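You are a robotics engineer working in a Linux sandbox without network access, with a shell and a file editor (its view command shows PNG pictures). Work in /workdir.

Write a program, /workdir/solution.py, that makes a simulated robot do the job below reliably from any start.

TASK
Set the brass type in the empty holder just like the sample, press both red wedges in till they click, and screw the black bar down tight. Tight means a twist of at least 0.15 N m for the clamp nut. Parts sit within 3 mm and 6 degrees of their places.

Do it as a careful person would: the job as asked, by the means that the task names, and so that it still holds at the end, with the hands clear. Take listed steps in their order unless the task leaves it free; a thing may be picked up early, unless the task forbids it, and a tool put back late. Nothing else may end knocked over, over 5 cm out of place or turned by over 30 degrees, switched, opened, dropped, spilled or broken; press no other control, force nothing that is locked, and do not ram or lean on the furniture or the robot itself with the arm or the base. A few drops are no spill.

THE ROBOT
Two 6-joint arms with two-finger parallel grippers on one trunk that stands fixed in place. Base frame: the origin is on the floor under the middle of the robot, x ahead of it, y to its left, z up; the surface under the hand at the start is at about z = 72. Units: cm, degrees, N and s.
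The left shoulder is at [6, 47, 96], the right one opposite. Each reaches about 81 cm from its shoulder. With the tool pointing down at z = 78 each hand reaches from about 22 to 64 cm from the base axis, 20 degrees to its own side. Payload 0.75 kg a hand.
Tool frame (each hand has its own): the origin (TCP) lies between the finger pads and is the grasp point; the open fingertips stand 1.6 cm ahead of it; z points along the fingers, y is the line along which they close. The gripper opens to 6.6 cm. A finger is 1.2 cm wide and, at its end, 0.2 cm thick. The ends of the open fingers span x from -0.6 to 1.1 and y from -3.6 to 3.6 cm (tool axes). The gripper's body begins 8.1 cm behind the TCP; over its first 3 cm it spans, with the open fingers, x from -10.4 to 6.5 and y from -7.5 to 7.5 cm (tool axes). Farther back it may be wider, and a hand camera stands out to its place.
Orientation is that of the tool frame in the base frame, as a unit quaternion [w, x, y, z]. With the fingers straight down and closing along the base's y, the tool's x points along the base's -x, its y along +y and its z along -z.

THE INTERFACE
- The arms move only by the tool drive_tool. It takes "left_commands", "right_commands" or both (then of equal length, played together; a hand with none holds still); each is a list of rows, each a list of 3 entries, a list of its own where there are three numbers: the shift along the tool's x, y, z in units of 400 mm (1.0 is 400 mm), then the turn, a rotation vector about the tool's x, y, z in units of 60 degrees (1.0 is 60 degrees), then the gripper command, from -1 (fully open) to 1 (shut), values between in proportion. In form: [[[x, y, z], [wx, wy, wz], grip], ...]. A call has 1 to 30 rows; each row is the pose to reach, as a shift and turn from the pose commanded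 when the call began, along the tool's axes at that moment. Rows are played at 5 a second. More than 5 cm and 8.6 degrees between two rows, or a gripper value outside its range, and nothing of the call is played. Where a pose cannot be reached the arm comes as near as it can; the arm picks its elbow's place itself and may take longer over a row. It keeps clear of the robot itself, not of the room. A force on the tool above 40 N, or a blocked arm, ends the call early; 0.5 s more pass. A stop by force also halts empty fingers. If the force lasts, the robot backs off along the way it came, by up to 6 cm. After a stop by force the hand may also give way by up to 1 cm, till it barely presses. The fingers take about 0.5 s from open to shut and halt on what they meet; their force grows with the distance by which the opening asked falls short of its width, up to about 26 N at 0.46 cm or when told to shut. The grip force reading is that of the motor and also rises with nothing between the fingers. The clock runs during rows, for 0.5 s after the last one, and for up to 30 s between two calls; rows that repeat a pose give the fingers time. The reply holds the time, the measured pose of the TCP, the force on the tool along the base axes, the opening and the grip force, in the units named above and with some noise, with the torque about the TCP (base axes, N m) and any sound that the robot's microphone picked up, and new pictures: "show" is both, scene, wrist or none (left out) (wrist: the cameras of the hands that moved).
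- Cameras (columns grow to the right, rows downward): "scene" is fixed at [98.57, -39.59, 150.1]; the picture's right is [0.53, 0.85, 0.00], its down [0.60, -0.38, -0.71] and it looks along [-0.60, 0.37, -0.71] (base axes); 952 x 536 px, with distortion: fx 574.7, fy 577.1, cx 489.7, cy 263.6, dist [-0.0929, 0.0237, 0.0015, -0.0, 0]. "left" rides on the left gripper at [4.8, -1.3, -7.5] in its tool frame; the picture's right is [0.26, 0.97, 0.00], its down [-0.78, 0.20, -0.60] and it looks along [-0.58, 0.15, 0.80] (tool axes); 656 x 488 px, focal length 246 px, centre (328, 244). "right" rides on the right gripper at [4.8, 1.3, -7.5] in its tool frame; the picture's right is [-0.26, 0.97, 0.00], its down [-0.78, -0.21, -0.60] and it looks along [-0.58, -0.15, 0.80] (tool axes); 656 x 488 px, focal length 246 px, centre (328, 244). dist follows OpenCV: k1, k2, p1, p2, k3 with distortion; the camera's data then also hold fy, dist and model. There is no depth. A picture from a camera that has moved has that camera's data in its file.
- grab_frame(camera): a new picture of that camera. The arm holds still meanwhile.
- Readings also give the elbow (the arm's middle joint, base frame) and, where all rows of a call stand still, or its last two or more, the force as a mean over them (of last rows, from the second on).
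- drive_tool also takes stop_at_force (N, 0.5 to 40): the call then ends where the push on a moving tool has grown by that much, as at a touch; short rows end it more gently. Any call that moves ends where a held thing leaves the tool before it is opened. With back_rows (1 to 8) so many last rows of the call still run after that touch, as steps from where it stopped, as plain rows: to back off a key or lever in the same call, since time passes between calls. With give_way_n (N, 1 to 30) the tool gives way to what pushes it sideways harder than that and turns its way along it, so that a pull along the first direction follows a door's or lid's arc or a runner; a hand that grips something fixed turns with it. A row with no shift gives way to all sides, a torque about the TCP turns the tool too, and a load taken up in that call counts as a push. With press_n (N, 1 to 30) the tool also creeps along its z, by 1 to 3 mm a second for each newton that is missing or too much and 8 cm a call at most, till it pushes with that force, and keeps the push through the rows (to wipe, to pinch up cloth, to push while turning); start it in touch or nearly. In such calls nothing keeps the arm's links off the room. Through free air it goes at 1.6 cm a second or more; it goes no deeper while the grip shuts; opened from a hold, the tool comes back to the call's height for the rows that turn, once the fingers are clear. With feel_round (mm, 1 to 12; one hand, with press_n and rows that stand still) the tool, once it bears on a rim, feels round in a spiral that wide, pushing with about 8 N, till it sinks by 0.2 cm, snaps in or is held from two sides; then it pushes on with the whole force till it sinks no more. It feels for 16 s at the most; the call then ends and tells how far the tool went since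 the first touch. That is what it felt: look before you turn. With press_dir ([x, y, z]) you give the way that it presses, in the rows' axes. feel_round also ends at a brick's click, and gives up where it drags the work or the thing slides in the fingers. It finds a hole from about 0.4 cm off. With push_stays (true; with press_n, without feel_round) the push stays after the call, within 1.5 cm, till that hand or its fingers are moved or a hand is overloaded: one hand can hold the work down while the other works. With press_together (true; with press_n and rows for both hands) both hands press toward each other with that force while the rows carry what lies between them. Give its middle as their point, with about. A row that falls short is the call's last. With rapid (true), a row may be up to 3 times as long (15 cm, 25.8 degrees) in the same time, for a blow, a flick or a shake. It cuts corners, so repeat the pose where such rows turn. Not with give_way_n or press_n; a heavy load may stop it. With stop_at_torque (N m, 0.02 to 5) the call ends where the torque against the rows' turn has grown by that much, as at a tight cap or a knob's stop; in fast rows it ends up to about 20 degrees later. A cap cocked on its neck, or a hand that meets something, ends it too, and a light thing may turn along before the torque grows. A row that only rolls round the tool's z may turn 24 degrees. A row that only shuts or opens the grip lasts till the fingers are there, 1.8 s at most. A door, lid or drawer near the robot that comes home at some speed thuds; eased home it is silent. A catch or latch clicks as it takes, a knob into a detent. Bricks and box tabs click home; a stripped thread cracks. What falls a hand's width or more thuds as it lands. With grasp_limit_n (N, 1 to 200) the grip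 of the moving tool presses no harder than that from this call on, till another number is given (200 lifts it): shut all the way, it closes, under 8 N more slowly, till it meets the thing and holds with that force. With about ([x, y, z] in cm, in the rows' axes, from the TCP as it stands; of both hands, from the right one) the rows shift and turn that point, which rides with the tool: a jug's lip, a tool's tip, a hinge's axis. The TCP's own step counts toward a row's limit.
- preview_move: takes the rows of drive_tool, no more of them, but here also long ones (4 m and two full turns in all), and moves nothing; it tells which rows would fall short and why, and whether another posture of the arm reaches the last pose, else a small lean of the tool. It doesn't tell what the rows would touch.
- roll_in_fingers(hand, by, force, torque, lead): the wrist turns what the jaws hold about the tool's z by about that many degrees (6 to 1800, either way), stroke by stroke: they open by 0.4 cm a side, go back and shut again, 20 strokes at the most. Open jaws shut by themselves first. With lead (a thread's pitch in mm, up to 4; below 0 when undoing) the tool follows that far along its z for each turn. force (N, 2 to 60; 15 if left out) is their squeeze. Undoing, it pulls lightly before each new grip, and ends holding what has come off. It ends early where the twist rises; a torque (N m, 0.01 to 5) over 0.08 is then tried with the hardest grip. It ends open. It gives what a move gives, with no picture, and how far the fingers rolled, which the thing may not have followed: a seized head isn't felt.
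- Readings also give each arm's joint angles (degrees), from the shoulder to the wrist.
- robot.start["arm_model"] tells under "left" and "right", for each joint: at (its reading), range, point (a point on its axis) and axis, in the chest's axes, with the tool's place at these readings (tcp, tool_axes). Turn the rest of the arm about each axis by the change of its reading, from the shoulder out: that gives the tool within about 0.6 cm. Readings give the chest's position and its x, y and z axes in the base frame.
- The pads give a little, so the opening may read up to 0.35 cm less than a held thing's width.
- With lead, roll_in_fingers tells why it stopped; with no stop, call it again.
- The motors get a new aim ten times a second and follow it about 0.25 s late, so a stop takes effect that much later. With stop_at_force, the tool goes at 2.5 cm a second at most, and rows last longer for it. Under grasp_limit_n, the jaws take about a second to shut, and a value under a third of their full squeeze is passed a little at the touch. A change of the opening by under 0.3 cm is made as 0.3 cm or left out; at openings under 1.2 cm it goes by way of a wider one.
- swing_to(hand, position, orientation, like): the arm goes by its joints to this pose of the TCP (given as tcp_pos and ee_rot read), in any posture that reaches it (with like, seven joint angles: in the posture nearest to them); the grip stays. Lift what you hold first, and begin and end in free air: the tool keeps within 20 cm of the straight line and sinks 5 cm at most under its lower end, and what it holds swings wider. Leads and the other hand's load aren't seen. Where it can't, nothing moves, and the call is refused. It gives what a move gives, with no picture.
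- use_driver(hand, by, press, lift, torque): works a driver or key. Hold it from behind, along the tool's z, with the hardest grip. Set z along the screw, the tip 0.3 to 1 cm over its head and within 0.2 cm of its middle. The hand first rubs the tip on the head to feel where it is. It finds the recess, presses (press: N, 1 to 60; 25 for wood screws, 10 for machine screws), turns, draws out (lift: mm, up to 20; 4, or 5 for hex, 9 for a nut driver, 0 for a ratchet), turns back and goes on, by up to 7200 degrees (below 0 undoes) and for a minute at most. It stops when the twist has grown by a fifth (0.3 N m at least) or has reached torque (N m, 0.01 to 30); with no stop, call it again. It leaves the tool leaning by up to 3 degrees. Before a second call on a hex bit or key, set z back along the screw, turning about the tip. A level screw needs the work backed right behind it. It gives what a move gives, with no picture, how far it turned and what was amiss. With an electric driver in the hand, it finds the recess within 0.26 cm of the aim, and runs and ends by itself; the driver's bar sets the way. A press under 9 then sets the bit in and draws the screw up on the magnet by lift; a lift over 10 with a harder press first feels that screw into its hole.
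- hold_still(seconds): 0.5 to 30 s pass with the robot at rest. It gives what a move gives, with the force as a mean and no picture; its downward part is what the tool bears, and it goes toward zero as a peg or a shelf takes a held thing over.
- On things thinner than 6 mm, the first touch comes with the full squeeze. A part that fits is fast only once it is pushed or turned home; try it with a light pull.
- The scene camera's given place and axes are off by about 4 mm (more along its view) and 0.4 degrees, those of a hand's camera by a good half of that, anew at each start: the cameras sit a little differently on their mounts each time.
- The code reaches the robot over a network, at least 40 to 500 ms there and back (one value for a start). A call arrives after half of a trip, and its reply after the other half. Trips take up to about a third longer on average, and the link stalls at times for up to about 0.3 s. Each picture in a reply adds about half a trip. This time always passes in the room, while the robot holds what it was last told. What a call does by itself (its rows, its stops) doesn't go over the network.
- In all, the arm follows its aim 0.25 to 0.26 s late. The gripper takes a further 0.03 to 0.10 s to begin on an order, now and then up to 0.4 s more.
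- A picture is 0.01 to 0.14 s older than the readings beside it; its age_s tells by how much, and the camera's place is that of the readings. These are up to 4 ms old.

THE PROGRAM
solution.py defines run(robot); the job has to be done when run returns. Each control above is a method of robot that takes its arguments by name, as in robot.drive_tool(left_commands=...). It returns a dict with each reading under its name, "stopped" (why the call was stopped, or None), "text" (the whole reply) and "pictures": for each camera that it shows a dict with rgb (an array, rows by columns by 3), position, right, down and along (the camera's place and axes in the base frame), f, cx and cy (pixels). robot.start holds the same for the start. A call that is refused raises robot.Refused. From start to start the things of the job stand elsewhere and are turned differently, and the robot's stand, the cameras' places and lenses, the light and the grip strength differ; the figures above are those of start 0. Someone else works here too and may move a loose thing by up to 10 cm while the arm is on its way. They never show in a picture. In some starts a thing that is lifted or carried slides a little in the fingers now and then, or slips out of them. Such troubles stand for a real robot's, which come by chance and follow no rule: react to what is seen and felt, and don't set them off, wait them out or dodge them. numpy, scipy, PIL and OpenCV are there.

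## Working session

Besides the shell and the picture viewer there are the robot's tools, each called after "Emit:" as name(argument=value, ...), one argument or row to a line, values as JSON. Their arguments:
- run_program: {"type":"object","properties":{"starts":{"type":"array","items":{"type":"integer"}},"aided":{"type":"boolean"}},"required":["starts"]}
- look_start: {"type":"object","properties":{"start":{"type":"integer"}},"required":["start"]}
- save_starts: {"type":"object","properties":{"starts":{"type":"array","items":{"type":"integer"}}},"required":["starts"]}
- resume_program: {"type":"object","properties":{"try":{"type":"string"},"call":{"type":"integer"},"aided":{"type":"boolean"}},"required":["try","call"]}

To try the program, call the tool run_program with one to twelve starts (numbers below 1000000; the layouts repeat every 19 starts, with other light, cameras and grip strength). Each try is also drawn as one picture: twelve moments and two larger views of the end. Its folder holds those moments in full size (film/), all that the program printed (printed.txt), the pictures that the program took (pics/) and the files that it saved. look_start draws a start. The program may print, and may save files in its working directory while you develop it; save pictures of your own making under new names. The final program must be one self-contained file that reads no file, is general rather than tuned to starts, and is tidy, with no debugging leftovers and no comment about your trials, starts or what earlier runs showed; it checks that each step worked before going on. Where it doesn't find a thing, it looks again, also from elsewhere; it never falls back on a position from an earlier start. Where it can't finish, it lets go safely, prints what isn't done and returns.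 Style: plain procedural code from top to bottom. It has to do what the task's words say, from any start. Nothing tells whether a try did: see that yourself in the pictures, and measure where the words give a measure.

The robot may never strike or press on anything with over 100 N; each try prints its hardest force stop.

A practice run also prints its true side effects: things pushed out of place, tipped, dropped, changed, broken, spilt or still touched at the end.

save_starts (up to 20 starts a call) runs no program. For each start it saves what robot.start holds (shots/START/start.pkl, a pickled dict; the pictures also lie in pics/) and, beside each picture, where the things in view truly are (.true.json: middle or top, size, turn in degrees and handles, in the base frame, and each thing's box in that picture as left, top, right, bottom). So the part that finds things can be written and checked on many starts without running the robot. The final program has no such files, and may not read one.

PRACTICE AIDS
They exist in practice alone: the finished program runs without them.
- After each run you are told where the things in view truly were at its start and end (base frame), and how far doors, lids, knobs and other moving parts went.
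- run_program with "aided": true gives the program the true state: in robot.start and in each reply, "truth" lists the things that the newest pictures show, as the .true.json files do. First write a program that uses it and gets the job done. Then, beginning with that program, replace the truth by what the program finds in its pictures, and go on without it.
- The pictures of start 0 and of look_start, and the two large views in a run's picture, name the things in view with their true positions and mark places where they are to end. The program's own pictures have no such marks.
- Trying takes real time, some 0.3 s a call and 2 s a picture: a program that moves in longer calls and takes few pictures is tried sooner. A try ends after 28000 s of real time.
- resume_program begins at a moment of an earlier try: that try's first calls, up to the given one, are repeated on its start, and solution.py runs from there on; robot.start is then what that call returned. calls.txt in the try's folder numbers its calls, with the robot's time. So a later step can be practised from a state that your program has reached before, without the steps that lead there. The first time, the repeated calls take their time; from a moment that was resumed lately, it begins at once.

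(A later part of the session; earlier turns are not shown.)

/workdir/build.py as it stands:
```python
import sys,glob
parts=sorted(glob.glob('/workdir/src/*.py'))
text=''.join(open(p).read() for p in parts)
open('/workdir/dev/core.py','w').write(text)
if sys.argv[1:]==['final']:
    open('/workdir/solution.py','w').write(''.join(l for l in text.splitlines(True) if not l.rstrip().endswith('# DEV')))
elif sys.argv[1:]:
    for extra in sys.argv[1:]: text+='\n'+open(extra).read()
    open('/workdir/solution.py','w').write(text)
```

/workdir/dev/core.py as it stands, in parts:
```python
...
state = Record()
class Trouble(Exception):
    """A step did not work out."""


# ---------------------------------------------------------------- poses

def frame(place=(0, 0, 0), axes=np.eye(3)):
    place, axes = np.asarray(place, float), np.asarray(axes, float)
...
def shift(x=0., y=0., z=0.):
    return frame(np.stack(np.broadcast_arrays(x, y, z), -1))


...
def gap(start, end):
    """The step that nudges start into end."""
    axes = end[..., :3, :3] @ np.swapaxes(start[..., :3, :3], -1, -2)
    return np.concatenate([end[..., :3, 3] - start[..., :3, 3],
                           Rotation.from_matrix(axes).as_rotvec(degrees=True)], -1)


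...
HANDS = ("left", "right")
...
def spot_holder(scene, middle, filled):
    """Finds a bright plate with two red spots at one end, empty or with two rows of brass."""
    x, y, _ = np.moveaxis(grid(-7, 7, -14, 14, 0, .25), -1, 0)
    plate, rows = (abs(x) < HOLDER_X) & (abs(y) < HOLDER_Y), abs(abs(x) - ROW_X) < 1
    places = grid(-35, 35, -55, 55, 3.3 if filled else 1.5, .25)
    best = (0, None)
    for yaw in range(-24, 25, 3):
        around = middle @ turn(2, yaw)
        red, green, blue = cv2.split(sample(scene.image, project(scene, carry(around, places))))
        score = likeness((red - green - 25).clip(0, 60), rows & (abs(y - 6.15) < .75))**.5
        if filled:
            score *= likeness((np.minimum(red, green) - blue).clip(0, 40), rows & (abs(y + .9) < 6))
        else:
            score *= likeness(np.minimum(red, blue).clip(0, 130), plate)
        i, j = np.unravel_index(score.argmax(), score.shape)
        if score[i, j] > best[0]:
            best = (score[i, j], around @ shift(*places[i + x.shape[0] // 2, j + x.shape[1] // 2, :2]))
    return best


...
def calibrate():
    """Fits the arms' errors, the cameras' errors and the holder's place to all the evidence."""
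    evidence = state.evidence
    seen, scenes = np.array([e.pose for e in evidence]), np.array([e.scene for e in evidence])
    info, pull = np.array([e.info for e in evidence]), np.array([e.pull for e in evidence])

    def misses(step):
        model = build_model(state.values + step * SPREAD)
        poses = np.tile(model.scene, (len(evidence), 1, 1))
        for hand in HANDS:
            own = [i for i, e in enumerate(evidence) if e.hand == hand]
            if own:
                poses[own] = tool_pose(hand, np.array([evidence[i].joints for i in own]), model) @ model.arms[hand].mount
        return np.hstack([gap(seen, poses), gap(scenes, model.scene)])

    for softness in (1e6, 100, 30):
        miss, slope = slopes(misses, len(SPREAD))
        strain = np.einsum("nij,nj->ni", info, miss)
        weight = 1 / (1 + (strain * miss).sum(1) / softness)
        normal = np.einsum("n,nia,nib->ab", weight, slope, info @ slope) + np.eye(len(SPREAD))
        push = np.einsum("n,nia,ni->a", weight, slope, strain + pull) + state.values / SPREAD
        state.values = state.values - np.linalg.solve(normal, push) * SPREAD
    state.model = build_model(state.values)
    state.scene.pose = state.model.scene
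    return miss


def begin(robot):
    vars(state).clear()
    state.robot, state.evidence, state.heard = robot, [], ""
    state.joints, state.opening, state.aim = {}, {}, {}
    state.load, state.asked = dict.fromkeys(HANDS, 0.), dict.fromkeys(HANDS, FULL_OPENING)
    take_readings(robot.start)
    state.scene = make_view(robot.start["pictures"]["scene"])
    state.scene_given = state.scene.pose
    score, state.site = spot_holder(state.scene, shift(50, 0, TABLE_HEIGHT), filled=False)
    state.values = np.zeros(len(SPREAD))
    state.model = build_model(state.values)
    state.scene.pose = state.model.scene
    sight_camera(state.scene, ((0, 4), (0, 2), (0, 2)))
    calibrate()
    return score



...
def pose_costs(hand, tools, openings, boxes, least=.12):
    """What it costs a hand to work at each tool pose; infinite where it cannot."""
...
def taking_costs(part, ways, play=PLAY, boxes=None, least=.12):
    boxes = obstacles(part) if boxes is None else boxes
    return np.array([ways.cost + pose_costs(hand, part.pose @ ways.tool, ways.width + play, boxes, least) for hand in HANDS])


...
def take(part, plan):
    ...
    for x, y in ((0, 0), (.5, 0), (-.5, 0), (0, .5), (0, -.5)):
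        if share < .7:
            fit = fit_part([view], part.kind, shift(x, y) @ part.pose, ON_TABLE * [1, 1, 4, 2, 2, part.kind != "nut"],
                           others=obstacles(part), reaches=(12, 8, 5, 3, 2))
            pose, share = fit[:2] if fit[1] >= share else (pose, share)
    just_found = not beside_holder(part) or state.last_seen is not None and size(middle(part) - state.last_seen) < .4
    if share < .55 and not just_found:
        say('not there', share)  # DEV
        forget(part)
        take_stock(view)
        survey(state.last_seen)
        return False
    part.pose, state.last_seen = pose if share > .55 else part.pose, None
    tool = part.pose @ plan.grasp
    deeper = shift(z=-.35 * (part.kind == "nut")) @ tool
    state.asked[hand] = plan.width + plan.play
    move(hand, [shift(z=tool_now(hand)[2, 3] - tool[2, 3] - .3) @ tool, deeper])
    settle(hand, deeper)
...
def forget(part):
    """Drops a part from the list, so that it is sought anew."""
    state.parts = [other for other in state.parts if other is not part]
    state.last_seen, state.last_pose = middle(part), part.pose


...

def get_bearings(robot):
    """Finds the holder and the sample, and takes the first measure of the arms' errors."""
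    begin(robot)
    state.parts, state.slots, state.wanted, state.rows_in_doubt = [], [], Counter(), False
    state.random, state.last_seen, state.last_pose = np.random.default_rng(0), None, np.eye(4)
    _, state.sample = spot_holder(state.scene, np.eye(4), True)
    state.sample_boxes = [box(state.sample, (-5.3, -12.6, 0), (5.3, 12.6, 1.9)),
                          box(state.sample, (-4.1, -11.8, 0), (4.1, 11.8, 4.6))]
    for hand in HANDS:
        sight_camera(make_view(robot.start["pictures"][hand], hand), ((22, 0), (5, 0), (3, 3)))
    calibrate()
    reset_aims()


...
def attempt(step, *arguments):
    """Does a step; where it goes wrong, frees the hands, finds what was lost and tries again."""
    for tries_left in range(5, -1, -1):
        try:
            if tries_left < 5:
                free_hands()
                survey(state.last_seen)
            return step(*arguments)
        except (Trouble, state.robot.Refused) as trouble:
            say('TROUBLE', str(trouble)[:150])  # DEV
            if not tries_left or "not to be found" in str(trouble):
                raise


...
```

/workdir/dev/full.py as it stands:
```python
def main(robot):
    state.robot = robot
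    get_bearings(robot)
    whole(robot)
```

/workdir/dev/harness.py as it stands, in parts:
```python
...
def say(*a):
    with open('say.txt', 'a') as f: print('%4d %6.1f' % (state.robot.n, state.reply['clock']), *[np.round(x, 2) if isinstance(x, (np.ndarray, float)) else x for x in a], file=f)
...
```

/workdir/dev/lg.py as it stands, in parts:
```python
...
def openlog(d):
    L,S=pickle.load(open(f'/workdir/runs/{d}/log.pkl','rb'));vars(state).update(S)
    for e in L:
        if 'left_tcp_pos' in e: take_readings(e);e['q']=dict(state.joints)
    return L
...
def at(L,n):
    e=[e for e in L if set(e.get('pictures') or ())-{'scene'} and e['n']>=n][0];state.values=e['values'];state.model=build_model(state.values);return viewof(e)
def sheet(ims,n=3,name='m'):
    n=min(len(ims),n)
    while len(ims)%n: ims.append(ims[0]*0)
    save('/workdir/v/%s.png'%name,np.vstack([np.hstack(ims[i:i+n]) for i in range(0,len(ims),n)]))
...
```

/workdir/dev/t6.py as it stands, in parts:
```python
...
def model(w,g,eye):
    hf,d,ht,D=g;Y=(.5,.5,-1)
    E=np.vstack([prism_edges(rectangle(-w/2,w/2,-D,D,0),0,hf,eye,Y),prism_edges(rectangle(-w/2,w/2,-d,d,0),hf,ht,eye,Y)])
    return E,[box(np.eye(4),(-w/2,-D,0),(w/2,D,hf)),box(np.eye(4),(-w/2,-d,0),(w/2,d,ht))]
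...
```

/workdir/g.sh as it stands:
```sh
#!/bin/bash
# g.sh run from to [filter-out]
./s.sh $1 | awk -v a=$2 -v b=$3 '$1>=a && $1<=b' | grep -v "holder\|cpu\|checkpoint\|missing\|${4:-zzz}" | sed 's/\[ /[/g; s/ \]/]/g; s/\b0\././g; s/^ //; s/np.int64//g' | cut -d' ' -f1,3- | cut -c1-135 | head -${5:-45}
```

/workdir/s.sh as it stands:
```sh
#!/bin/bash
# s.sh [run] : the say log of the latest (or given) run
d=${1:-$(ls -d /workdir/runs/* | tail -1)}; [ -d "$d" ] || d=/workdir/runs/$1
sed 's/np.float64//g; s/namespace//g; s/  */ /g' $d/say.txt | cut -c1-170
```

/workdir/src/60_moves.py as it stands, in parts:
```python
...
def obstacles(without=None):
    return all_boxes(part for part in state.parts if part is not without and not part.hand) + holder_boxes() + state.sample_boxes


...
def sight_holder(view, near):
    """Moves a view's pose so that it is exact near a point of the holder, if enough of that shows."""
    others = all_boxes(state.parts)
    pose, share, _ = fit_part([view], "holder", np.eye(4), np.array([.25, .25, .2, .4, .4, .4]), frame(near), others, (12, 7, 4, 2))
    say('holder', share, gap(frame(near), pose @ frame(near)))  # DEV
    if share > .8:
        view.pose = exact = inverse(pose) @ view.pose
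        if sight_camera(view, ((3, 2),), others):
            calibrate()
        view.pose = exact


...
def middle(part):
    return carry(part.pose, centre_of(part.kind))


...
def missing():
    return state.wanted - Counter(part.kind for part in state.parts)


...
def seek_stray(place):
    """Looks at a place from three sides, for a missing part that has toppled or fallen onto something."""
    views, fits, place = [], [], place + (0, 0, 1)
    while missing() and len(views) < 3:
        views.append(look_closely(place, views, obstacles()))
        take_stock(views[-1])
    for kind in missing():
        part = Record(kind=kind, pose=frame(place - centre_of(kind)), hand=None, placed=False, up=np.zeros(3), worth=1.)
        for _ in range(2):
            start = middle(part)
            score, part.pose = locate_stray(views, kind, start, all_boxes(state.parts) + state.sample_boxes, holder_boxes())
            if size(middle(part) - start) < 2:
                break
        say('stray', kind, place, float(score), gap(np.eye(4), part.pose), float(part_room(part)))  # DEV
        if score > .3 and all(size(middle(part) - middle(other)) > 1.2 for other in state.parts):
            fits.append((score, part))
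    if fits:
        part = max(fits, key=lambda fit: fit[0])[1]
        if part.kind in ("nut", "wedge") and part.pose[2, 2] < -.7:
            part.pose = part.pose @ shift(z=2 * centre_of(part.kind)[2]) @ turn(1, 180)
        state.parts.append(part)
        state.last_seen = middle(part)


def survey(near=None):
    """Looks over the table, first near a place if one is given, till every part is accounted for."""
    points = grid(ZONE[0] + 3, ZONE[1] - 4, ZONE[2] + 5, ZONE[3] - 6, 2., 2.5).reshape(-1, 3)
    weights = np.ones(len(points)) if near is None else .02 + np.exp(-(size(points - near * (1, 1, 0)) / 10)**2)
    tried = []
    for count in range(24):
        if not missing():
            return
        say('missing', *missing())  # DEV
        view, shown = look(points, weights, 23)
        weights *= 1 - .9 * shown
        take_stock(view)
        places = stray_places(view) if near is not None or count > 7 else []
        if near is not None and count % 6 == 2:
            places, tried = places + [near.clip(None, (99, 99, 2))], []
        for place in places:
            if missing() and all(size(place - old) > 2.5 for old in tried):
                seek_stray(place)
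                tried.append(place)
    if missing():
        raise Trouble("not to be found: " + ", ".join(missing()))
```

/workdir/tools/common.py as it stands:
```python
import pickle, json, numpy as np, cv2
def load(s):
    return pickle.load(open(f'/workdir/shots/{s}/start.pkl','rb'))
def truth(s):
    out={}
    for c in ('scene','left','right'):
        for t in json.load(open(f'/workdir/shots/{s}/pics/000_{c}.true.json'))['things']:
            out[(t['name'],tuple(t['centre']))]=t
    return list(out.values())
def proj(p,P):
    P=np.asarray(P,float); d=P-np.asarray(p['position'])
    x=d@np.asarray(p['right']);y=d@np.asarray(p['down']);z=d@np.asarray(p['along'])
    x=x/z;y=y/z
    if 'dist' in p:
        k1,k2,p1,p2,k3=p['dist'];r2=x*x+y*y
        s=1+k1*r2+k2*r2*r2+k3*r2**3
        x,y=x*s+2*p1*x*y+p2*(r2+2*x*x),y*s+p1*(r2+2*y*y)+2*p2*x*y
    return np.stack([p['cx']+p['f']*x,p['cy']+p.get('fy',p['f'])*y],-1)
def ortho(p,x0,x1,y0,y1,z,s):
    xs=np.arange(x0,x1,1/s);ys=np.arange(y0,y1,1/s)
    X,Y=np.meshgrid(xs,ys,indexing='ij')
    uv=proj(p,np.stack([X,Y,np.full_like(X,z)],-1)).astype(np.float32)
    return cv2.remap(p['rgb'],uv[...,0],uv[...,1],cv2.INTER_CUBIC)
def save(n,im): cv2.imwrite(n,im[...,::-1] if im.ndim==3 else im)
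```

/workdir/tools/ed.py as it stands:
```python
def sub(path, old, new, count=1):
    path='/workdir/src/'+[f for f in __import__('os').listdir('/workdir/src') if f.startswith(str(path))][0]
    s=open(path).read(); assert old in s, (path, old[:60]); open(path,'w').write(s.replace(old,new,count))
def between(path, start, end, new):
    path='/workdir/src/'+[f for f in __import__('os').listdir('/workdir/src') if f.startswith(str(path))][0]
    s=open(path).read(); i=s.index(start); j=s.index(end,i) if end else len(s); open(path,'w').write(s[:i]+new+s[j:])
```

```bash
cd /workdir/tools; python - <<'E'
from ed import *
sub(10,'''    """A step did not work out."""
''','''    """A step did not work out."""


class Lost(Trouble):
    """A part is nowhere to be seen, so that trying again is of no use."""
''')
sub(60,'''raise Trouble("not to be found: " + ", ".join(missing()))''','''raise Lost("not to be found: " + ", ".join(missing()))''')
sub(95,'''    for tries_left in range(5, -1, -1):
        try:
            if tries_left < 5:
''','''    for tries in range(1, MOST_TRIES + 1):
        try:
            if tries > 1:
''')
sub(95,'''            if not tries_left or "not to be found" in str(trouble):''','''            if tries == MOST_TRIES or isinstance(trouble, Lost):''')
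sub(95,'''def get_bearings(robot):''','''MOST_TRIES = 10


def get_bearings(robot):''')
sub(95,'''    state.random, state.last_seen, state.last_pose = np.random.default_rng(0), None, np.eye(4)
''','''    state.random, state.last_seen, state.missed = np.random.default_rng(0), None, []
''')
sub(70,'''    state.last_seen, state.last_pose = middle(part), part.pose''','''    state.last_seen = middle(part)''')
sub(70,'''    boxes = obstacles(part) if boxes is None else boxes
    return np.array([ways.cost + pose_costs(hand, part.pose @ ways.tool, ways.width + play, boxes, least) for hand in HANDS])
''','''    """What each grasp costs each hand. Grasps like those that have missed cost more."""
    boxes, tools = obstacles(part) if boxes is None else boxes, part.pose @ ways.tool
    costs = ways.cost + sum(3 * (abs(gap(tool, tools) / (2, 2, 2, 25, 25, 25)).max(1) < 1) for tool in state.missed)
    return np.array([costs + pose_costs(hand, tools, ways.width + play, boxes, least) for hand in HANDS])
''')
sub(70,'''        forget(part)
        raise Trouble("the fingers missed the " + part.kind)''','''        state.missed.append(tool)
        forget(part)
        raise Trouble("the fingers missed the " + part.kind)''')
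sub(40,'''    score, state.site = spot_holder''','''    state.site = spot_holder''')
sub(40,'''    calibrate()
    return score
''','''    calibrate()
''')
sub(40,'''around @ shift(*places[i + x.shape[0] // 2, j + x.shape[1] // 2, :2]))
    return best''','''around @ shift(*places[i + x.shape[0] // 2, j + x.shape[1] // 2, :2]))
    return best[1]''')
sub(95,'''    _, state.sample = spot_holder''','''    state.sample = spot_holder''')
sub(40,'''    state.scene.pose = state.model.scene
    return miss
''','''    state.scene.pose = state.model.scene
''')
E
cd ..; grep -n "last_pose\|spot_holder\|= calibrate\|begin(" src/* dev/full.py dev/drops.py dev/harness.py; sed -n 1,94p src/20*; sed -n 18,161p src/30*
```

```text
src/40_calibrate.py:61:def spot_holder(scene, middle, filled):
src/40_calibrate.py:175:def begin(robot):
src/40_calibrate.py:183:    state.site = spot_holder(state.scene, shift(50, 0, TABLE_HEIGHT), filled=False)
src/95_job.py:10:    begin(robot)
src/95_job.py:13:    state.sample = spot_holder(state.scene, np.eye(4), True)

# ---------------------------------------------------------------- the arms

HANDS = ("left", "right")
SHOULDER = {"left": shift(6, 47, 96), "right": shift(6, -47, 96)}
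JOINT_SIGN = {"left": np.array([-1, 1, 1, -1, 1, -1.]), "right": np.ones(6)}
UPPER_ARM, FOREARM, HAND_LENGTH, ELBOW_OFFSET = 30.594, 30.0, 19.974, 11.31
JOINT_LOW = np.array([-120, -95, 22, -120, 8, -171.])
JOINT_HIGH = np.array([120, 67.3, 160, 120, 122, 171.])
HIGHEST_AIM = np.array([175, 66.6, 175, 175, 125, 174])
PLATE_FRONT, PLATE_TOP, WRIST_RADIUS = 12.4, -9.5, 3.
GRIPPER_BACK = np.array([(x, side * y, z) for x, y, z in ((-11.5, 3, -11.6), (-4, 7.5, -8.1), (6.5, 7.5, -8.1)) for side in (-1, 1)])
FULL_OPENING = 6.6
MASSES = np.array([1.0, 1.2, 0.45, -0.02])
SAG = np.array([0, .125, .08, .3, .3, 0])
FRICTION = np.array([.25, .65, .4, .15, .15, .25])
COMPLIANCE = np.array([.77, .17, .24, .9, .4, 3.3])


def arm_chain(q):
    """Joint axes, a point on each and the tool's pose, all from the shoulder."""
    q = np.asarray(q, float)
    waist = turn(2, q[..., 0])
    upper = waist @ turn(1, q[..., 1] + ELBOW_OFFSET - 90)
    fore = waist @ turn(1, q[..., 1] + q[..., 2] - 90)
    rolled = fore @ turn(0, q[..., 3])
    hand = rolled @ turn(1, q[..., 4])
    elbow = UPPER_ARM * upper[..., :3, 0]
    wrist = elbow + FOREARM * fore[..., :3, 0]
    axes = [waist[..., :3, 2], waist[..., :3, 1], waist[..., :3, 1], fore[..., :3, 0], rolled[..., :3, 1],
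            hand[..., :3, 0]]
    tool = frame(wrist + HAND_LENGTH * hand[..., :3, 0], (hand @ turn(0, q[..., 5]) @ turn(1, 90))[..., :3, :3])
    return np.stack(axes, -2), np.stack([0 * elbow, 0 * elbow, elbow, wrist, wrist, wrist], -2), tool


def arm_angles(tool):
    """Joint angles for a tool pose given from the shoulder; NaN where it is out of reach."""
    wrist = tool[..., :3, 3] - HAND_LENGTH * tool[..., :3, 2]
    span = size(wrist)
    pitch = np.arctan2(size(wrist[..., :2]), wrist[..., 2])
    with np.errstate(invalid="ignore"):
        upper = np.degrees(pitch - np.arccos((UPPER_ARM**2 + span**2 - FOREARM**2) / (2 * UPPER_ARM * span)))
        fore = np.degrees(pitch + np.arccos((FOREARM**2 + span**2 - UPPER_ARM**2) / (2 * FOREARM * span)))
    waist = np.degrees(np.arctan2(wrist[..., 1], wrist[..., 0]))
    m = turn(1, 90 - fore) @ turn(2, -waist) @ tool @ turn(1, -90)
    last = np.degrees([np.arctan2(m[..., 1, 0], -m[..., 2, 0]), np.arccos(np.clip(m[..., 0, 0], -1, 1)),
                       np.arctan2(m[..., 0, 1], m[..., 0, 2])])
    return np.stack([waist, upper - ELBOW_OFFSET, fore - upper + ELBOW_OFFSET, *last], -1)


def weight_levers(q):
    """Torque (N m) on each joint from 1 kg at the elbow, the wrist, the TCP and 1 m beside the TCP."""
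    axes, pivots, tool = arm_chain(q)
    points = np.stack([pivots[..., 2, :], pivots[..., 3, :], tool[..., :3, 3]], -2)
    arms = points[..., None, :, :] - pivots[..., :, None, :]
    arms[..., 3:, 0, :] = 0
    arms = np.concatenate([arms, 100 * tool[..., None, None, :3, 0] + 0 * arms[..., :1, :]], -2)
    return .0981 * (arms[..., 0] * axes[..., None, 1] - arms[..., 1] * axes[..., None, 0])


def weight_torques(hand, q):
    return weight_levers(q) @ (MASSES + [0, 0, state.load[hand], 0])


def jacobian(q, point):
    """Motion (cm, degrees) of a point fixed in the tool, per degree of each joint, in base axes."""
    axes, pivots, tool = arm_chain(q)
    return np.vstack([np.radians(np.cross(axes, carry(tool, point) - pivots)).T, axes.T])


def tool_pose(hand, q, model=None):
    """Where the tool truly is when the joints read q."""
    arm = (model or state.model).arms[hand]
    return arm.shoulder @ arm_chain(q + arm.offset + arm.flex * weight_torques(hand, q))[2]


def joints_for(hand, tool):
    """What the joints read when the tool truly has this pose."""
    arm = state.model.arms[hand]
    q = arm_angles(inverse(arm.shoulder) @ tool) - arm.offset
    return q - arm.flex * weight_torques(hand, q - arm.flex * weight_torques(hand, q))


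def joint_room(q):
    """Degrees left to the nearest joint limit, or to the robot's own plate; negative where out of reach.

    A degree of the shoulder and a cm to the plate count thrice.
    """
    _, pivots, tool = arm_chain(q)
    points = GRIPPER_BACK @ np.swapaxes(tool[..., :3, :3], -1, -2) + tool[..., None, :3, 3]
    x, _, z = np.moveaxis(np.concatenate([points, pivots[..., 3:4, :] - WRIST_RADIUS], -2), -1, 0)
    plate = 3 * np.maximum(x - PLATE_FRONT, z - PLATE_TOP).min(-1)
    return np.nan_to_num(np.minimum((np.minimum(q - JOINT_LOW, JOINT_HIGH - q) * [1, 3, 1, 1, 1, 1]).min(-1), plate), nan=-99)

def make_view(picture, hand=None):
    view = Record(hand=hand, image=picture["rgb"].astype(np.float32), dist=picture.get("dist"),
                  focal=np.array([picture["f"], picture.get("fy", picture["f"])]),
                  centre=np.array([picture["cx"], picture["cy"]]) - .5)
    view.hidden = np.zeros(view.image.shape[:2], np.uint8)
    if hand is None:
        axes = np.transpose([picture["right"], picture["down"], picture["along"]])
        view.pose = frame(picture["position"], Rotation.from_matrix(axes).as_matrix())
        return view
    view.joints, view.opening = state.joints[hand], state.opening[hand]
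    view.pose = state.model.arms[hand].mount
    for side in (-1, 1):
        rings = project(view, finger_corners(view.opening, side)).clip(-3000, 3000).astype(np.int32)
        for pair in zip(rings, rings[1:]):
            cv2.fillConvexPoly(view.hidden, cv2.convexHull(np.vstack(pair)), 1)
    view.hidden = cv2.dilate(view.hidden, np.ones((9, 9), np.uint8))
    view.pose = tool_pose(hand, view.joints) @ view.pose
    return view


def snap(hand):
    play(hand, [state.aim[hand]], show="wrist")
    return make_view(state.reply["pictures"][hand], hand)


def project(view, points, pose=None):
    pose = view.pose if pose is None else pose
    seen = (points - pose[:3, 3]) @ pose[:3, :3]
    flat = seen[..., :2] / np.maximum(seen[..., 2:], .05)
    if view.dist is not None:
        k1, k2, p1, p2, _ = view.dist
        x, y = flat[..., :1], flat[..., 1:]
        r2 = np.minimum(x * x + y * y, 3)
        flat = flat * (1 + k1 * r2 + k2 * r2 * r2) + np.concatenate(
            [2 * p1 * x * y + p2 * (r2 + 2 * x * x), p1 * (r2 + 2 * y * y) + 2 * p2 * x * y], -1)
    return flat * view.focal + view.centre


def sample(image, pixels):
    pixels = np.asarray(pixels, np.float32)
    return cv2.remap(image, pixels[..., 0], pixels[..., 1], cv2.INTER_LINEAR)


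def in_sight(view, pixels, margin=4):
    height, width = view.hidden.shape
    inside = np.clip(pixels, margin, [width - 1 - margin, height - 1 - margin])
    whole = inside.round().astype(int)
    return (inside == pixels).all(-1) & (view.hidden[whole[..., 1], whole[..., 0]] == 0)


def on_plane(pose, rays, height=0.):
    rays = rays @ pose[:3, :3].T
    return pose[:3, 3] + rays * (height - pose[2, 3]) / rays[..., 2:]


def box(pose, low, high):
    """A solid box: the pose of its middle and its half sizes."""
    return pose @ frame(np.add(low, high) / 2), np.subtract(high, low) / 2


def behind(eye, points, boxes, margin=-.01):
    """Which points are hidden from the eye by any of the boxes."""
    hidden = np.zeros(len(points), bool)
    for pose, half in boxes:
        start = (eye - pose[:3, 3]) @ pose[:3, :3]
        ray = (points - eye) @ pose[:3, :3] + 1e-9
        a, b = (-half - margin - start) / ray, (half + margin - start) / ray
        enter, leave = np.minimum(a, b).max(1), np.maximum(a, b).min(1)
        hidden |= (enter < leave) & (enter < 1) & (leave > 0)
    return hidden


def edge_points(corners, colour, spacing=.25, closed=True):
    """Rows of point, direction and the colour that grows toward the left, along a line of corners."""
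    corners = np.array(corners, float)
    rows = []
    for a, b in list(zip(corners, np.roll(corners, -1, 0)))[:None if closed else -1]:
        count = max(1, int(size(b - a) / spacing))
        for share in (np.arange(count) + .5) / count:
            rows.append([*(a + share * (b - a)), *((b - a) / size(b - a)), *colour])
    return np.array(rows)


def rectangle(x0, x1, y0, y1, z):
    return [(x0, y0, z), (x1, y0, z), (x1, y1, z), (x0, y1, z)]


def circle(x, y, z, radius, count=24):
    return turn(2, np.arange(count) * 360 / count)[:, :3, 0] * radius + (x, y, z)


def grid(x0, x1, y0, y1, z, spacing):
    return np.stack(np.meshgrid(np.arange(x0, x1 + spacing / 2, spacing), np.arange(y0, y1 + spacing / 2, spacing), z,
                                indexing="ij"), -1)[:, :, 0]


# How an edge shows: as a step in a given colour, as a dark line, or as a step of any sign.
STEP, LINE, ANY = 0, 1, 2
CONTRAST = (.55, .45, .45, ANY)


def find_edges(view, pose, edges, reach):
    """Searches across each edge. Gives its pixel, the normal there and the strength found."""
    points = carry(pose, edges[:, :3])
    pixels = project(view, points)
    along = project(view, points + .01 * edges[:, 3:6] @ pose[:3, :3].T) - pixels
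    along /= size(along)[:, None] + 1e-9
    normal = along[:, ::-1] * [1, -1]
    offsets = np.arange(-reach - 1.5, reach + 1.6, .5)
    line = pixels[:, None] + offsets[None, :, None] * normal[:, None]
    colours = sum(sample(view.image, line + side * along[:, None]) for side in (-1.5, -.5, .5, 1.5)) / 4
    profile = (colours * edges[:, None, 6:9]).sum(-1)
    kind = edges[:, 9:]
    strength = np.select([kind == STEP, kind == LINE],
                         [profile[:, 4:] - profile[:, :-4], profile[:, 4:] + profile[:, :-4] - 2 * profile[:, 2:-2]],
                         size((colours[:, 4:] - colours[:, :-4]) * edges[:, None, 6:9]))
    offsets = offsets[2:-2]
    inner = strength[:, 1:-1]
    peaks = (inner >= strength[:, :-2]) & (inner >= strength[:, 2:])
    best = (peaks * np.sqrt(inner.clip(0)) * np.exp(-.5 * (offsets[1:-1] / reach)**2)).argmax(1) + 1
    a, b, c = (strength[np.arange(len(best)), best + i] for i in (-1, 0, 1))
    found = pixels + (offsets[best] + .25 * np.clip((a - c) / (a - 2 * b + c - 1e-6), -2, 2))[:, None] * normal
    return found, normal, np.where((b >= a) & (b >= c) & in_sight(view, found), b, 0)


def prism_edges(outline, low, high, eye, colour, spacing=.12):
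    """The edges of an upright prism that face the eye: its outline against the room, and its creases."""
    outline = np.array(outline, float)[:, :2]
    ahead = np.roll(outline, -1, 0) - outline
    sides = (eye[0] - outline[:, 0]) * ahead[:, 1] - (eye[1] - outline[:, 1]) * ahead[:, 0] > 0
    edges = []
    for i, (a, b) in enumerate(zip(outline, outline + ahead)):
        for start, end, left, right in (((*a, high), (*b, high), eye[2] > high, sides[i]),
                                        ((*a, low), (*b, low), sides[i], eye[2] < low),
                                        ((*a, low), (*a, high), sides[i - 1], sides[i])):
            if left != right:
                edges.append(edge_points([start, end] if left else [end, start], colour, spacing, False))
            elif left and (start[2] == end[2] or ahead[i] @ ahead[i - 1] < .8 * size(ahead[i]) * size(ahead[i - 1])):
                edges.append(edge_points([start, end], CONTRAST, spacing, False))
    return np.vstack(edges)


def carry_edges(pose, edges):
    return np.hstack([carry(pose, edges[:, :3]), edges[:, 3:6] @ pose[:3, :3].T, edges[:, 6:]])
```

```bash
cd /workdir; python build.py dev/harness.py dev/full.py; cat dev/mock.py | head -5
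```

```text
"""kinematic mock robot: catches crashes before a real run"""
import sys,importlib.util,numpy as np,pickle,os
def mock(M,start):
    sys.path.insert(0,'/workdir/tools');from common import load
    r0=load(start)
```

Emit:
run_program(
  starts=[11,15,22,28,32,33],
)

```text
start 11: the program ran to its end; ended at 1341 s after 572 calls; force stops 0; side effects: none; picture: runs/038_start11/film.png
truly, at the start (base frame, cm): letter k type middle [29.6, 6.9, 73.6], turned -87.0 degrees; letter e type middle [36.2, -0.4, 73.6], turned -160.0 degrees; letter e type middle [41.3, 12.0, 73.6], turned 90.0 degrees; letter p type middle [40.4, 27.3, 73.6], turned 177.0 degrees; letter s type middle [47.4, 23.7, 73.6], turned 41.0 degrees; flower type middle [35.6, 28.9, 73.6], turned 149.0 degrees; letter w type middle [30.8, 0.9, 73.6], turned 166.0 degrees; letter a type middle [35.1, 16.3, 73.6], turned -80.0 degrees; letter r type middle [38.8, 22.1, 73.6], turned -21.0 degrees; letter m type middle [48.9, -1.3, 73.6], turned 88.0 degrees; flower type middle [35.1, 6.4, 73.6], turned 45.0 degrees; clamp bar middle [34.8, -33.1, 73.2], turned -83.0 degrees; red wedge middle [29.1, 23.2, 72.8], turned -43.0 degrees; clamp nut middle [33.7, 11.7, 72.7], turned 35.0 degrees; red wedge middle [44.9, -15.0, 72.8], turned -133.0 degrees; clamp nut middle [36.1, -13.3, 72.7], turned -23.0 degrees
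truly, at the end (base frame, cm): letter k type middle [45.0, -6.9, 74.8], turned -90.0 degrees; letter e type middle [45.0, -4.9, 74.9], turned -90.0 degrees; letter e type middle [45.0, -3.1, 74.8], turned -90.0 degrees; letter p type middle [45.0, -1.3, 74.8], turned -90.0 degrees; letter s type middle [45.1, 0.7, 74.8], turned -90.0 degrees; flower type middle [45.0, 2.9, 74.8], turned -90.0 degrees; letter w type middle [40.0, -6.6, 74.8], turned -90.0 degrees; letter a type middle [40.0, -4.1, 74.9], turned -90.0 degrees; letter r type middle [39.9, -1.8, 74.9], turned -90.0 degrees; letter m type middle [40.0, 0.5, 74.8], turned -90.0 degrees; flower type middle [40.0, 2.9, 74.9], turned -90.0 degrees; clamp bar middle [42.6, -1.0, 75.1], turned 90.0 degrees; red wedge middle [40.0, 5.1, 74.4], turned 91.0 degrees; clamp nut middle [42.5, 9.2, 75.5], turned 79.0 degrees; red wedge middle [45.0, 5.1, 74.4], turned 91.0 degrees; clamp nut middle [42.5, -11.2, 75.5], turned -99.0 degrees
clock 1341.1

start 15: the program ran to its end; ended at 1189 s after 525 calls; force stops 0; side effects: none; picture: runs/038_start15/film.png
truly, at the start (base frame, cm): letter k type middle [47.0, 32.6, 73.6], turned 25.0 degrees; letter e type middle [49.0, -10.3, 73.6], turned 9.0 degrees; letter e type middle [45.5, 22.4, 73.6], turned 71.0 degrees; letter p type middle [40.7, 36.2, 73.6], turned 26.0 degrees; letter s type middle [36.9, 16.9, 73.6], turned 122.0 degrees; flower type middle [38.8, 45.4, 73.6], turned 175.0 degrees; letter w type middle [33.7, -0.3, 73.6], turned 15.0 degrees; letter a type middle [36.6, 30.6, 73.6], turned 44.0 degrees; letter r type middle [41.6, 27.6, 73.6], turned 37.0 degrees; letter m type middle [52.5, 35.7, 73.6],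 turned 124.0 degrees; flower type middle [36.6, 8.4, 73.6], turned -93.0 degrees; clamp bar middle [41.5, -17.3, 73.2], turned 91.0 degrees; red wedge middle [54.0, 25.0, 72.8], turned -54.0 degrees; clamp nut middle [41.1, 4.7, 72.7], turned -13.0 degrees; red wedge middle [34.0, -9.4, 72.8], turned 133.0 degrees; clamp nut middle [35.8, -15.0, 72.7], turned -83.0 degrees
truly, at the end (base frame, cm): letter k type middle [50.0, -1.9, 74.8], turned -90.0 degrees; letter e type middle [50.0, 1.9, 74.8], turned -90.0 degrees; letter e type middle [50.0, 0.1, 74.8], turned -90.0 degrees; letter p type middle [50.0, 3.7, 74.8], turned -90.0 degrees; letter s type middle [50.0, 5.7, 74.8], turned -90.0 degrees; flower type middle [45.0, 7.9, 74.8], turned -90.0 degrees; letter w type middle [45.0, -1.6, 74.8], turned -90.0 degrees; letter a type middle [45.0, 0.9, 74.8], turned -90.0 degrees; letter r type middle [45.0, 3.2, 74.8], turned -90.0 degrees; letter m type middle [44.9, 5.5, 74.8], turned -90.0 degrees; flower type middle [50.0, 7.9, 74.8], turned -90.0 degrees; clamp bar middle [47.5, 4.0, 75.1], turned 90.0 degrees; red wedge middle [50.0, 10.1, 74.4], turned 90.0 degrees; clamp nut middle [47.5, 14.2, 75.5], turned -140.0 degrees; red wedge middle [45.0, 10.1, 74.4], turned 90.0 degrees; clamp nut middle [47.5, -6.2, 75.5], turned 170.0 degrees
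clock 1188.8

start 22: the program ran to its end; ended at 2044 s after 869 calls; force stops 0; side effects: none; picture: runs/038_start22/film.png
truly, at the start (base frame, cm): letter k type middle [47.2, -6.5, 73.6], turned -32.0 degrees; letter e type middle [45.5, -1.2, 73.6], turned 123.0 degrees; letter e type middle [46.1, 28.8, 73.6], turned -161.0 degrees; letter p type middle [41.9, 22.2, 73.6], turned -179.0 degrees; letter s type middle [50.7, 24.7, 73.6], turned 175.0 degrees; flower type middle [58.2, 16.1, 73.6], turned -18.0 degrees; letter w type middle [57.1, 32.5, 73.6], turned 178.0 degrees; letter a type middle [63.9, 17.3, 73.6], turned -30.0 degrees; letter r type middle [58.9, 21.6, 73.6], turned -71.0 degrees; letter m type middle [48.9, 33.8, 73.6], turned 38.0 degrees; flower type middle [47.4, 6.4, 73.6], turned -66.0 degrees; clamp bar middle [49.6, -33.4, 73.2], turned -87.0 degrees; red wedge middle [57.9, 10.7, 72.8], turned 41.0 degrees; clamp nut middle [45.6, -14.2, 72.7], turned 94.0 degrees; red wedge middle [45.3, 11.1, 72.8], turned -165.0 degrees; clamp nut middle [44.8, -30.8, 72.7], turned -20.0 degrees
truly, at the end (base frame, cm): letter k type middle [60.0, -11.9, 74.8], turned -90.0 degrees; letter e type middle [60.0, -10.0, 74.8], turned -90.0 degrees; letter e type middle [60.0, -8.2, 74.8], turned -90.0 degrees; letter p type middle [60.0, -6.3, 74.8], turned -90.0 degrees; letter s type middle [60.1, -4.4, 74.8], turned -90.0 degrees; flower type middle [54.9, -2.1, 74.8], turned -90.0 degrees; letter w type middle [55.0, -11.6, 74.9], turned -90.0 degrees; letter a type middle [55.0, -9.1, 74.8], turned -90.0 degrees; letter r type middle [55.0, -6.8, 74.8], turned -90.0 degrees; letter m type middle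 [55.0, -4.5, 74.9], turned -90.0 degrees; flower type middle [60.1, -2.1, 74.8], turned -90.0 degrees; clamp bar middle [57.5, -6.0, 75.1], turned 90.0 degrees; red wedge middle [55.0, 0.1, 74.4], turned 90.0 degrees; clamp nut middle [57.5, 4.2, 75.5], turned 0.0 degrees; red wedge middle [60.0, 0.1, 74.4], turned 90.0 degrees; clamp nut middle [57.5, -16.2, 75.5], turned -175.0 degrees
clock 2043.8

start 28: the program ran to its end; ended at 1747 s after 823 calls; force stops 0; side effects: none; picture: runs/038_start28/film.png
truly, at the start (base frame, cm): letter k type middle [53.9, 27.8, 73.6], turned 17.0 degrees; letter e type middle [58.9, 27.9, 73.6], turned 177.0 degrees; letter e type middle [46.2, 6.8, 73.6], turned -73.0 degrees; letter p type middle [50.3, 34.9, 73.6], turned -93.0 degrees; letter s type middle [48.1, 27.8, 73.6], turned -148.0 degrees; flower type middle [61.0, 33.1, 73.6], turned 101.0 degrees; letter w type middle [56.0, 9.8, 73.6], turned -31.0 degrees; letter a type middle [60.6, 22.7, 73.6], turned 87.0 degrees; letter r type middle [50.0, -8.7, 73.6], turned -177.0 degrees; letter m type middle [50.8, 2.6, 73.6], turned -172.0 degrees; flower type middle [64.1, 27.2, 73.6], turned -83.0 degrees; clamp bar middle [50.4, -34.8, 73.2], turned -84.0 degrees; red wedge middle [47.2, 17.6, 72.8], turned 161.0 degrees; clamp nut middle [45.2, 2.2, 72.7], turned -143.0 degrees; red wedge middle [55.3, 21.8, 72.8], turned -32.0 degrees; clamp nut middle [55.6, -19.6, 72.7], turned -153.0 degrees
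truly, at the end (base frame, cm): letter k type middle [60.0, -11.9, 74.8], turned -90.0 degrees; letter e type middle [60.0, -8.2, 74.9], turned -90.0 degrees; letter e type middle [60.0, -10.0, 74.9], turned -90.0 degrees; letter p type middle [60.0, -6.3, 74.8], turned -90.0 degrees; letter s type middle [60.1, -4.4, 74.8], turned -90.0 degrees; flower type middle [54.9, -2.1, 74.8], turned 90.0 degrees; letter w type middle [54.9, -11.6, 74.8], turned -90.0 degrees; letter a type middle [54.9, -9.1, 74.9], turned -90.0 degrees; letter r type middle [54.9, -6.9, 74.8], turned -90.0 degrees; letter m type middle [55.0, -4.6, 74.8], turned -90.0 degrees; flower type middle [60.1, -2.1, 74.8], turned -90.0 degrees; clamp bar middle [57.5, -6.0, 75.1], turned 90.0 degrees; red wedge middle [60.0, 0.1, 74.4], turned 90.0 degrees; clamp nut middle [57.5, 4.2, 75.5], turned -132.0 degrees; red wedge middle [55.0, 0.1, 74.4], turned 90.0 degrees; clamp nut middle [57.5, -16.2, 75.5], turned 173.0 degrees
clock 1746.8

start 32: the program ran to its end; ended at 952 s after 408 calls; force stops 0; side effects: none; picture: runs/038_start32/film.png
truly, at the start (base frame, cm): letter k type middle [59.2, 35.2, 73.6], turned -138.0 degrees; letter e type middle [53.5, 10.2, 73.6], turned 115.0 degrees; letter e type middle [55.9, 19.2, 73.6], turned 72.0 degrees; letter p type middle [47.1, 6.5, 73.6], turned 31.0 degrees; letter s type middle [53.9, 27.1, 73.6], turned 127.0 degrees; flower type middle [47.3, 13.0, 73.6], turned 105.0 degrees; letter w type middle [49.1, 20.7, 73.6], turned 74.0 degrees; letter a type middle [59.6, 8.5, 73.6], turned 174.0 degrees; letter r type middle [44.6, 25.8, 73.6], turned -83.0 degrees; letter m type middle [63.6, 20.4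, 73.6], turned 38.0 degrees; flower type middle [44.3, -8.1, 73.6], turned 169.0 degrees; clamp bar middle [51.6, -38.4, 73.2], turned -76.0 degrees; red wedge middle [45.1, -0.9, 72.8], turned 162.0 degrees; clamp nut middle [48.1, -17.3, 72.7], turned 101.0 degrees; red wedge middle [51.0, 1.8, 72.8], turned 72.0 degrees; clamp nut middle [51.3, -23.8, 72.7], turned -134.0 degrees
truly, at the end (base frame, cm): letter k type middle [60.0, -11.9, 74.9], turned -90.0 degrees; letter e type middle [60.0, -10.0, 74.9], turned -90.0 degrees; letter e type middle [60.0, -8.2, 74.8], turned -90.0 degrees; letter p type middle [60.0, -6.3, 74.8], turned -90.0 degrees; letter s type middle [60.1, -4.4, 74.8], turned -90.0 degrees; flower type middle [47.3, 13.0, 73.6], turned 105.0 degrees; letter w type middle [49.1, 20.7, 73.6], turned 74.0 degrees; letter a type middle [59.6, 8.5, 73.6], turned 174.0 degrees; letter r type middle [44.6, 25.8, 73.6], turned -83.0 degrees; letter m type middle [63.6, 20.4, 73.6], turned 38.0 degrees; flower type middle [46.2, -9.2, 73.7], turned 164.0 degrees; clamp bar middle [51.6, -38.4, 73.2], turned -76.0 degrees; red wedge middle [45.1, -0.9, 72.8], turned 162.0 degrees; clamp nut middle [48.1, -17.3, 72.7], turned 101.0 degrees; red wedge middle [51.0, 1.8, 72.8], turned 72.0 degrees; clamp nut middle [51.3, -23.8, 72.7], turned -134.0 degrees
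FAILED 7 setting the flower the flower is not in the hand as it should be
clock 952.1

start 33: the program ran to its end; ended at 1570 s after 762 calls; force stops 0; side effects: none; picture: runs/038_start33/film.png
truly, at the start (base frame, cm): letter k type middle [45.7, 27.9, 73.6], turned 86.0 degrees; letter e type middle [51.1, -9.4, 73.6], turned -147.0 degrees; letter e type middle [43.3, 1.6, 73.6], turned -151.0 degrees; letter p type middle [45.1, 39.8, 73.6], turned -83.0 degrees; letter s type middle [57.8, 13.6, 73.6], turned -16.0 degrees; flower type middle [53.5, 40.7, 73.6], turned 21.0 degrees; letter w type middle [49.2, 12.4, 73.6], turned 176.0 degrees; letter a type middle [64.4, 33.8, 73.6], turned 109.0 degrees; letter r type middle [53.2, 31.4, 73.6], turned -69.0 degrees; letter m type middle [60.1, 28.7, 73.6], turned -92.0 degrees; flower type middle [51.6, 17.8, 73.6], turned -144.0 degrees; clamp bar middle [46.0, -27.5, 73.2], turned -102.0 degrees; red wedge middle [63.2, 15.5, 72.8], turned -123.0 degrees; clamp nut middle [45.8, 18.7, 72.7], turned 22.0 degrees; red wedge middle [48.8, 7.7, 72.8], turned 86.0 degrees; clamp nut middle [53.3, -26.2, 72.7], turned 144.0 degrees
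truly, at the end (base frame, cm): letter k type middle [60.0, -6.9, 74.8], turned -90.0 degrees; letter e type middle [60.0, -4.9, 74.8], turned -90.0 degrees; letter e type middle [60.1, -3.1, 74.9], turned -90.0 degrees; letter p type middle [60.1, -1.3, 74.8], turned -90.0 degrees; letter s type middle [60.1, 0.7, 74.8], turned -90.0 degrees; flower type middle [60.1, 2.9, 74.9], turned -90.0 degrees; letter w type middle [54.9, -6.6, 74.8], turned -90.0 degrees; letter a type middle [54.9, -4.1, 74.8], turned -90.0 degrees; letter r type middle [55.0, -1.8, 74.9], turned -90.0 degrees; letter m type middle [54.9, 0.5, 74.8], turned -90.0 degrees; flower type middle [54.9, 2.9, 74.8], turned 90.0 degrees; clamp bar middle [57.5, -1.0, 75.1], turned -90.0 degrees; red wedge middle [55.0, 5.1, 74.4], turned 91.0 degrees; clamp nut middle [57.5, 9.2, 75.5], turned -119.0 degrees; red wedge middle [60.0, 5.1, 74.4], turned 95.0 degrees; clamp nut middle [57.5, -11.2, 75.5], turned 143.0 degrees
clock 1570.2
```

```bash
cd /workdir; cat > t.sh <<'E'
#!/bin/bash
# t.sh runprefix : troubles per run
for d in runs/$1*; do echo "== $(basename $d) $(grep -c ' plan ' $d/say.txt) takes"; grep "TROUBLE\|not there\|worked loose\|stray\|REFUSED" $d/say.txt | sed 's/stopped in row [0-9]* //; s/; the commanded.*//; s/the held thing left the tool/SLIP/; s/TROUBLE//; s/  */ /g; s/stray \([a-zA-Z]*\).*/stray \1/' | awk '{$2="";printf "%s;",$0}' | cut -c1-${2:-700}; echo; done
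E
chmod +x t.sh; ./t.sh 038; ./g.sh 038_start32 170 260 "settled\|down \|slid" 30
```

```text
== 038_start11 20 takes

== 038_start15 18 takes

== 038_start22 27 takes
32  stray P;43  a pose is out of reach;107  not there 0.13;

== 038_start28 27 takes
32  not there 0.34;169  the S is not in the hand as it should be;

== 038_start32 22 takes
183  the S is not in the hand as it should be;236  the flower is not in the hand as it should be;253  the flower is not in the hand as it should be;264  not there 0.14;272  the flower is not in the hand as it should be;289  the flower is not in the hand as it should be;308  the flower is not in the hand as it should be;325  the flower is not in the hand as it should be;343  the flower is not in the hand as it should be;364  the flower is not in the hand as it should be;381  the flower is not in the hand as it should be;399  the flower is not in the hand as it should be;

== 038_start33 23 takes
146  (left hand): SLIP;370  (left hand): SLIP;

170 in hand S .7 1.94 [-.07 .08 .08 -.03 .01 -.21]
173 plan S right 10.38 [-13.02 11.88 . -. -. -90.] tilt 30.0 w 2.83 False
183 in hand S .23 2.72 [.07 .2 -.02 -.41 .61 .45]
183 TROUBLE the S is not in the hand as it should be
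191 rows in doubt
191 plan S right 10.27 [-8.97 -5.93 . . . -30.] tilt 30.0 w 2.83 False
199 in hand S .5 2.72 [.03 .3 .04 -.59 .42 .06]
199 way 11 (yaw=(-90.0), lean=-16, start=(2.995187309203553), rest=(-5), short=(1.3551873092035533)) 6.53
206 inspected S .75 [.05 .13 -.01] .84 [.1 .1 -. -.1 -.8 .3]
206 shove options 387
206 finger right 7.55 tilt 45.0 [43.3 62.58 55.87 -28.5 20.04 26.76]
212 shoved [-.29 .07 -.22]
216 inspected S .77 [.09 .58 .] .85 [.2 .6 -. .2 -1.4 .1]
216 shove options 310
216 finger right 7.08 tilt 45.0 [46.42 64.81 51.17 -44.08 32.02 38.15]
223 shoved [-.08 -.24 -.4]
227 inspected S .69 [.09 .02 .02] .82 [.2 . . -.1 -1.7 .3]
227 STEP 7 setting the flower
227 plan flower right 10.47 [-13.23 -2.11 -. -.03 -.04 -11.2] tilt 29.95 w 3.2 False
236 in hand flower .2 3.1 [-.06 -.22 -.01 .75 -.64 .59]
236 TROUBLE the flower is not in the hand as it should be
245 rows in doubt
245 plan flower right 10.48 [-10.96 -2.9 . . . -15.] tilt 30.0 w 3.2 False
253 in hand flower .17 3.12 [-.21 .06 -.3 .59 -.15 -.1]
253 TROUBLE the flower is not in the hand as it should be
```

```bash
cd /workdir; python build.py; cat > dev/t69.py <<'E'
from lg import *
import re
def cases(run,ns):
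    L=openlog(run); out=[]
    for n,kind in ns:
        v=at(L,n); out.append((v,kind,n))
    return out
ims=[]
for v,kind,n in cases('038_start32',[(183,'S'),(199,'S'),(236,'flower'),(253,'flower'),(272,'flower')])+cases('038_start28',[(169,'S')]):
    im=v.image.clip(0,255).astype(np.uint8).copy()
    cs,_=cv2.findContours(cv2.erode(v.hidden,np.ones((13,13))),cv2.RETR_LIST,cv2.CHAIN_APPROX_NONE); cv2.drawContours(im,cs,-1,(0,255,0),1)
    ims.append(cv2.resize(im[90:290,228:428],None,fx=2.2,fy=2.2,interpolation=cv2.INTER_CUBIC))
sheet(ims,3)
E
cd dev; python t69.py
```

```text
(no output)
```

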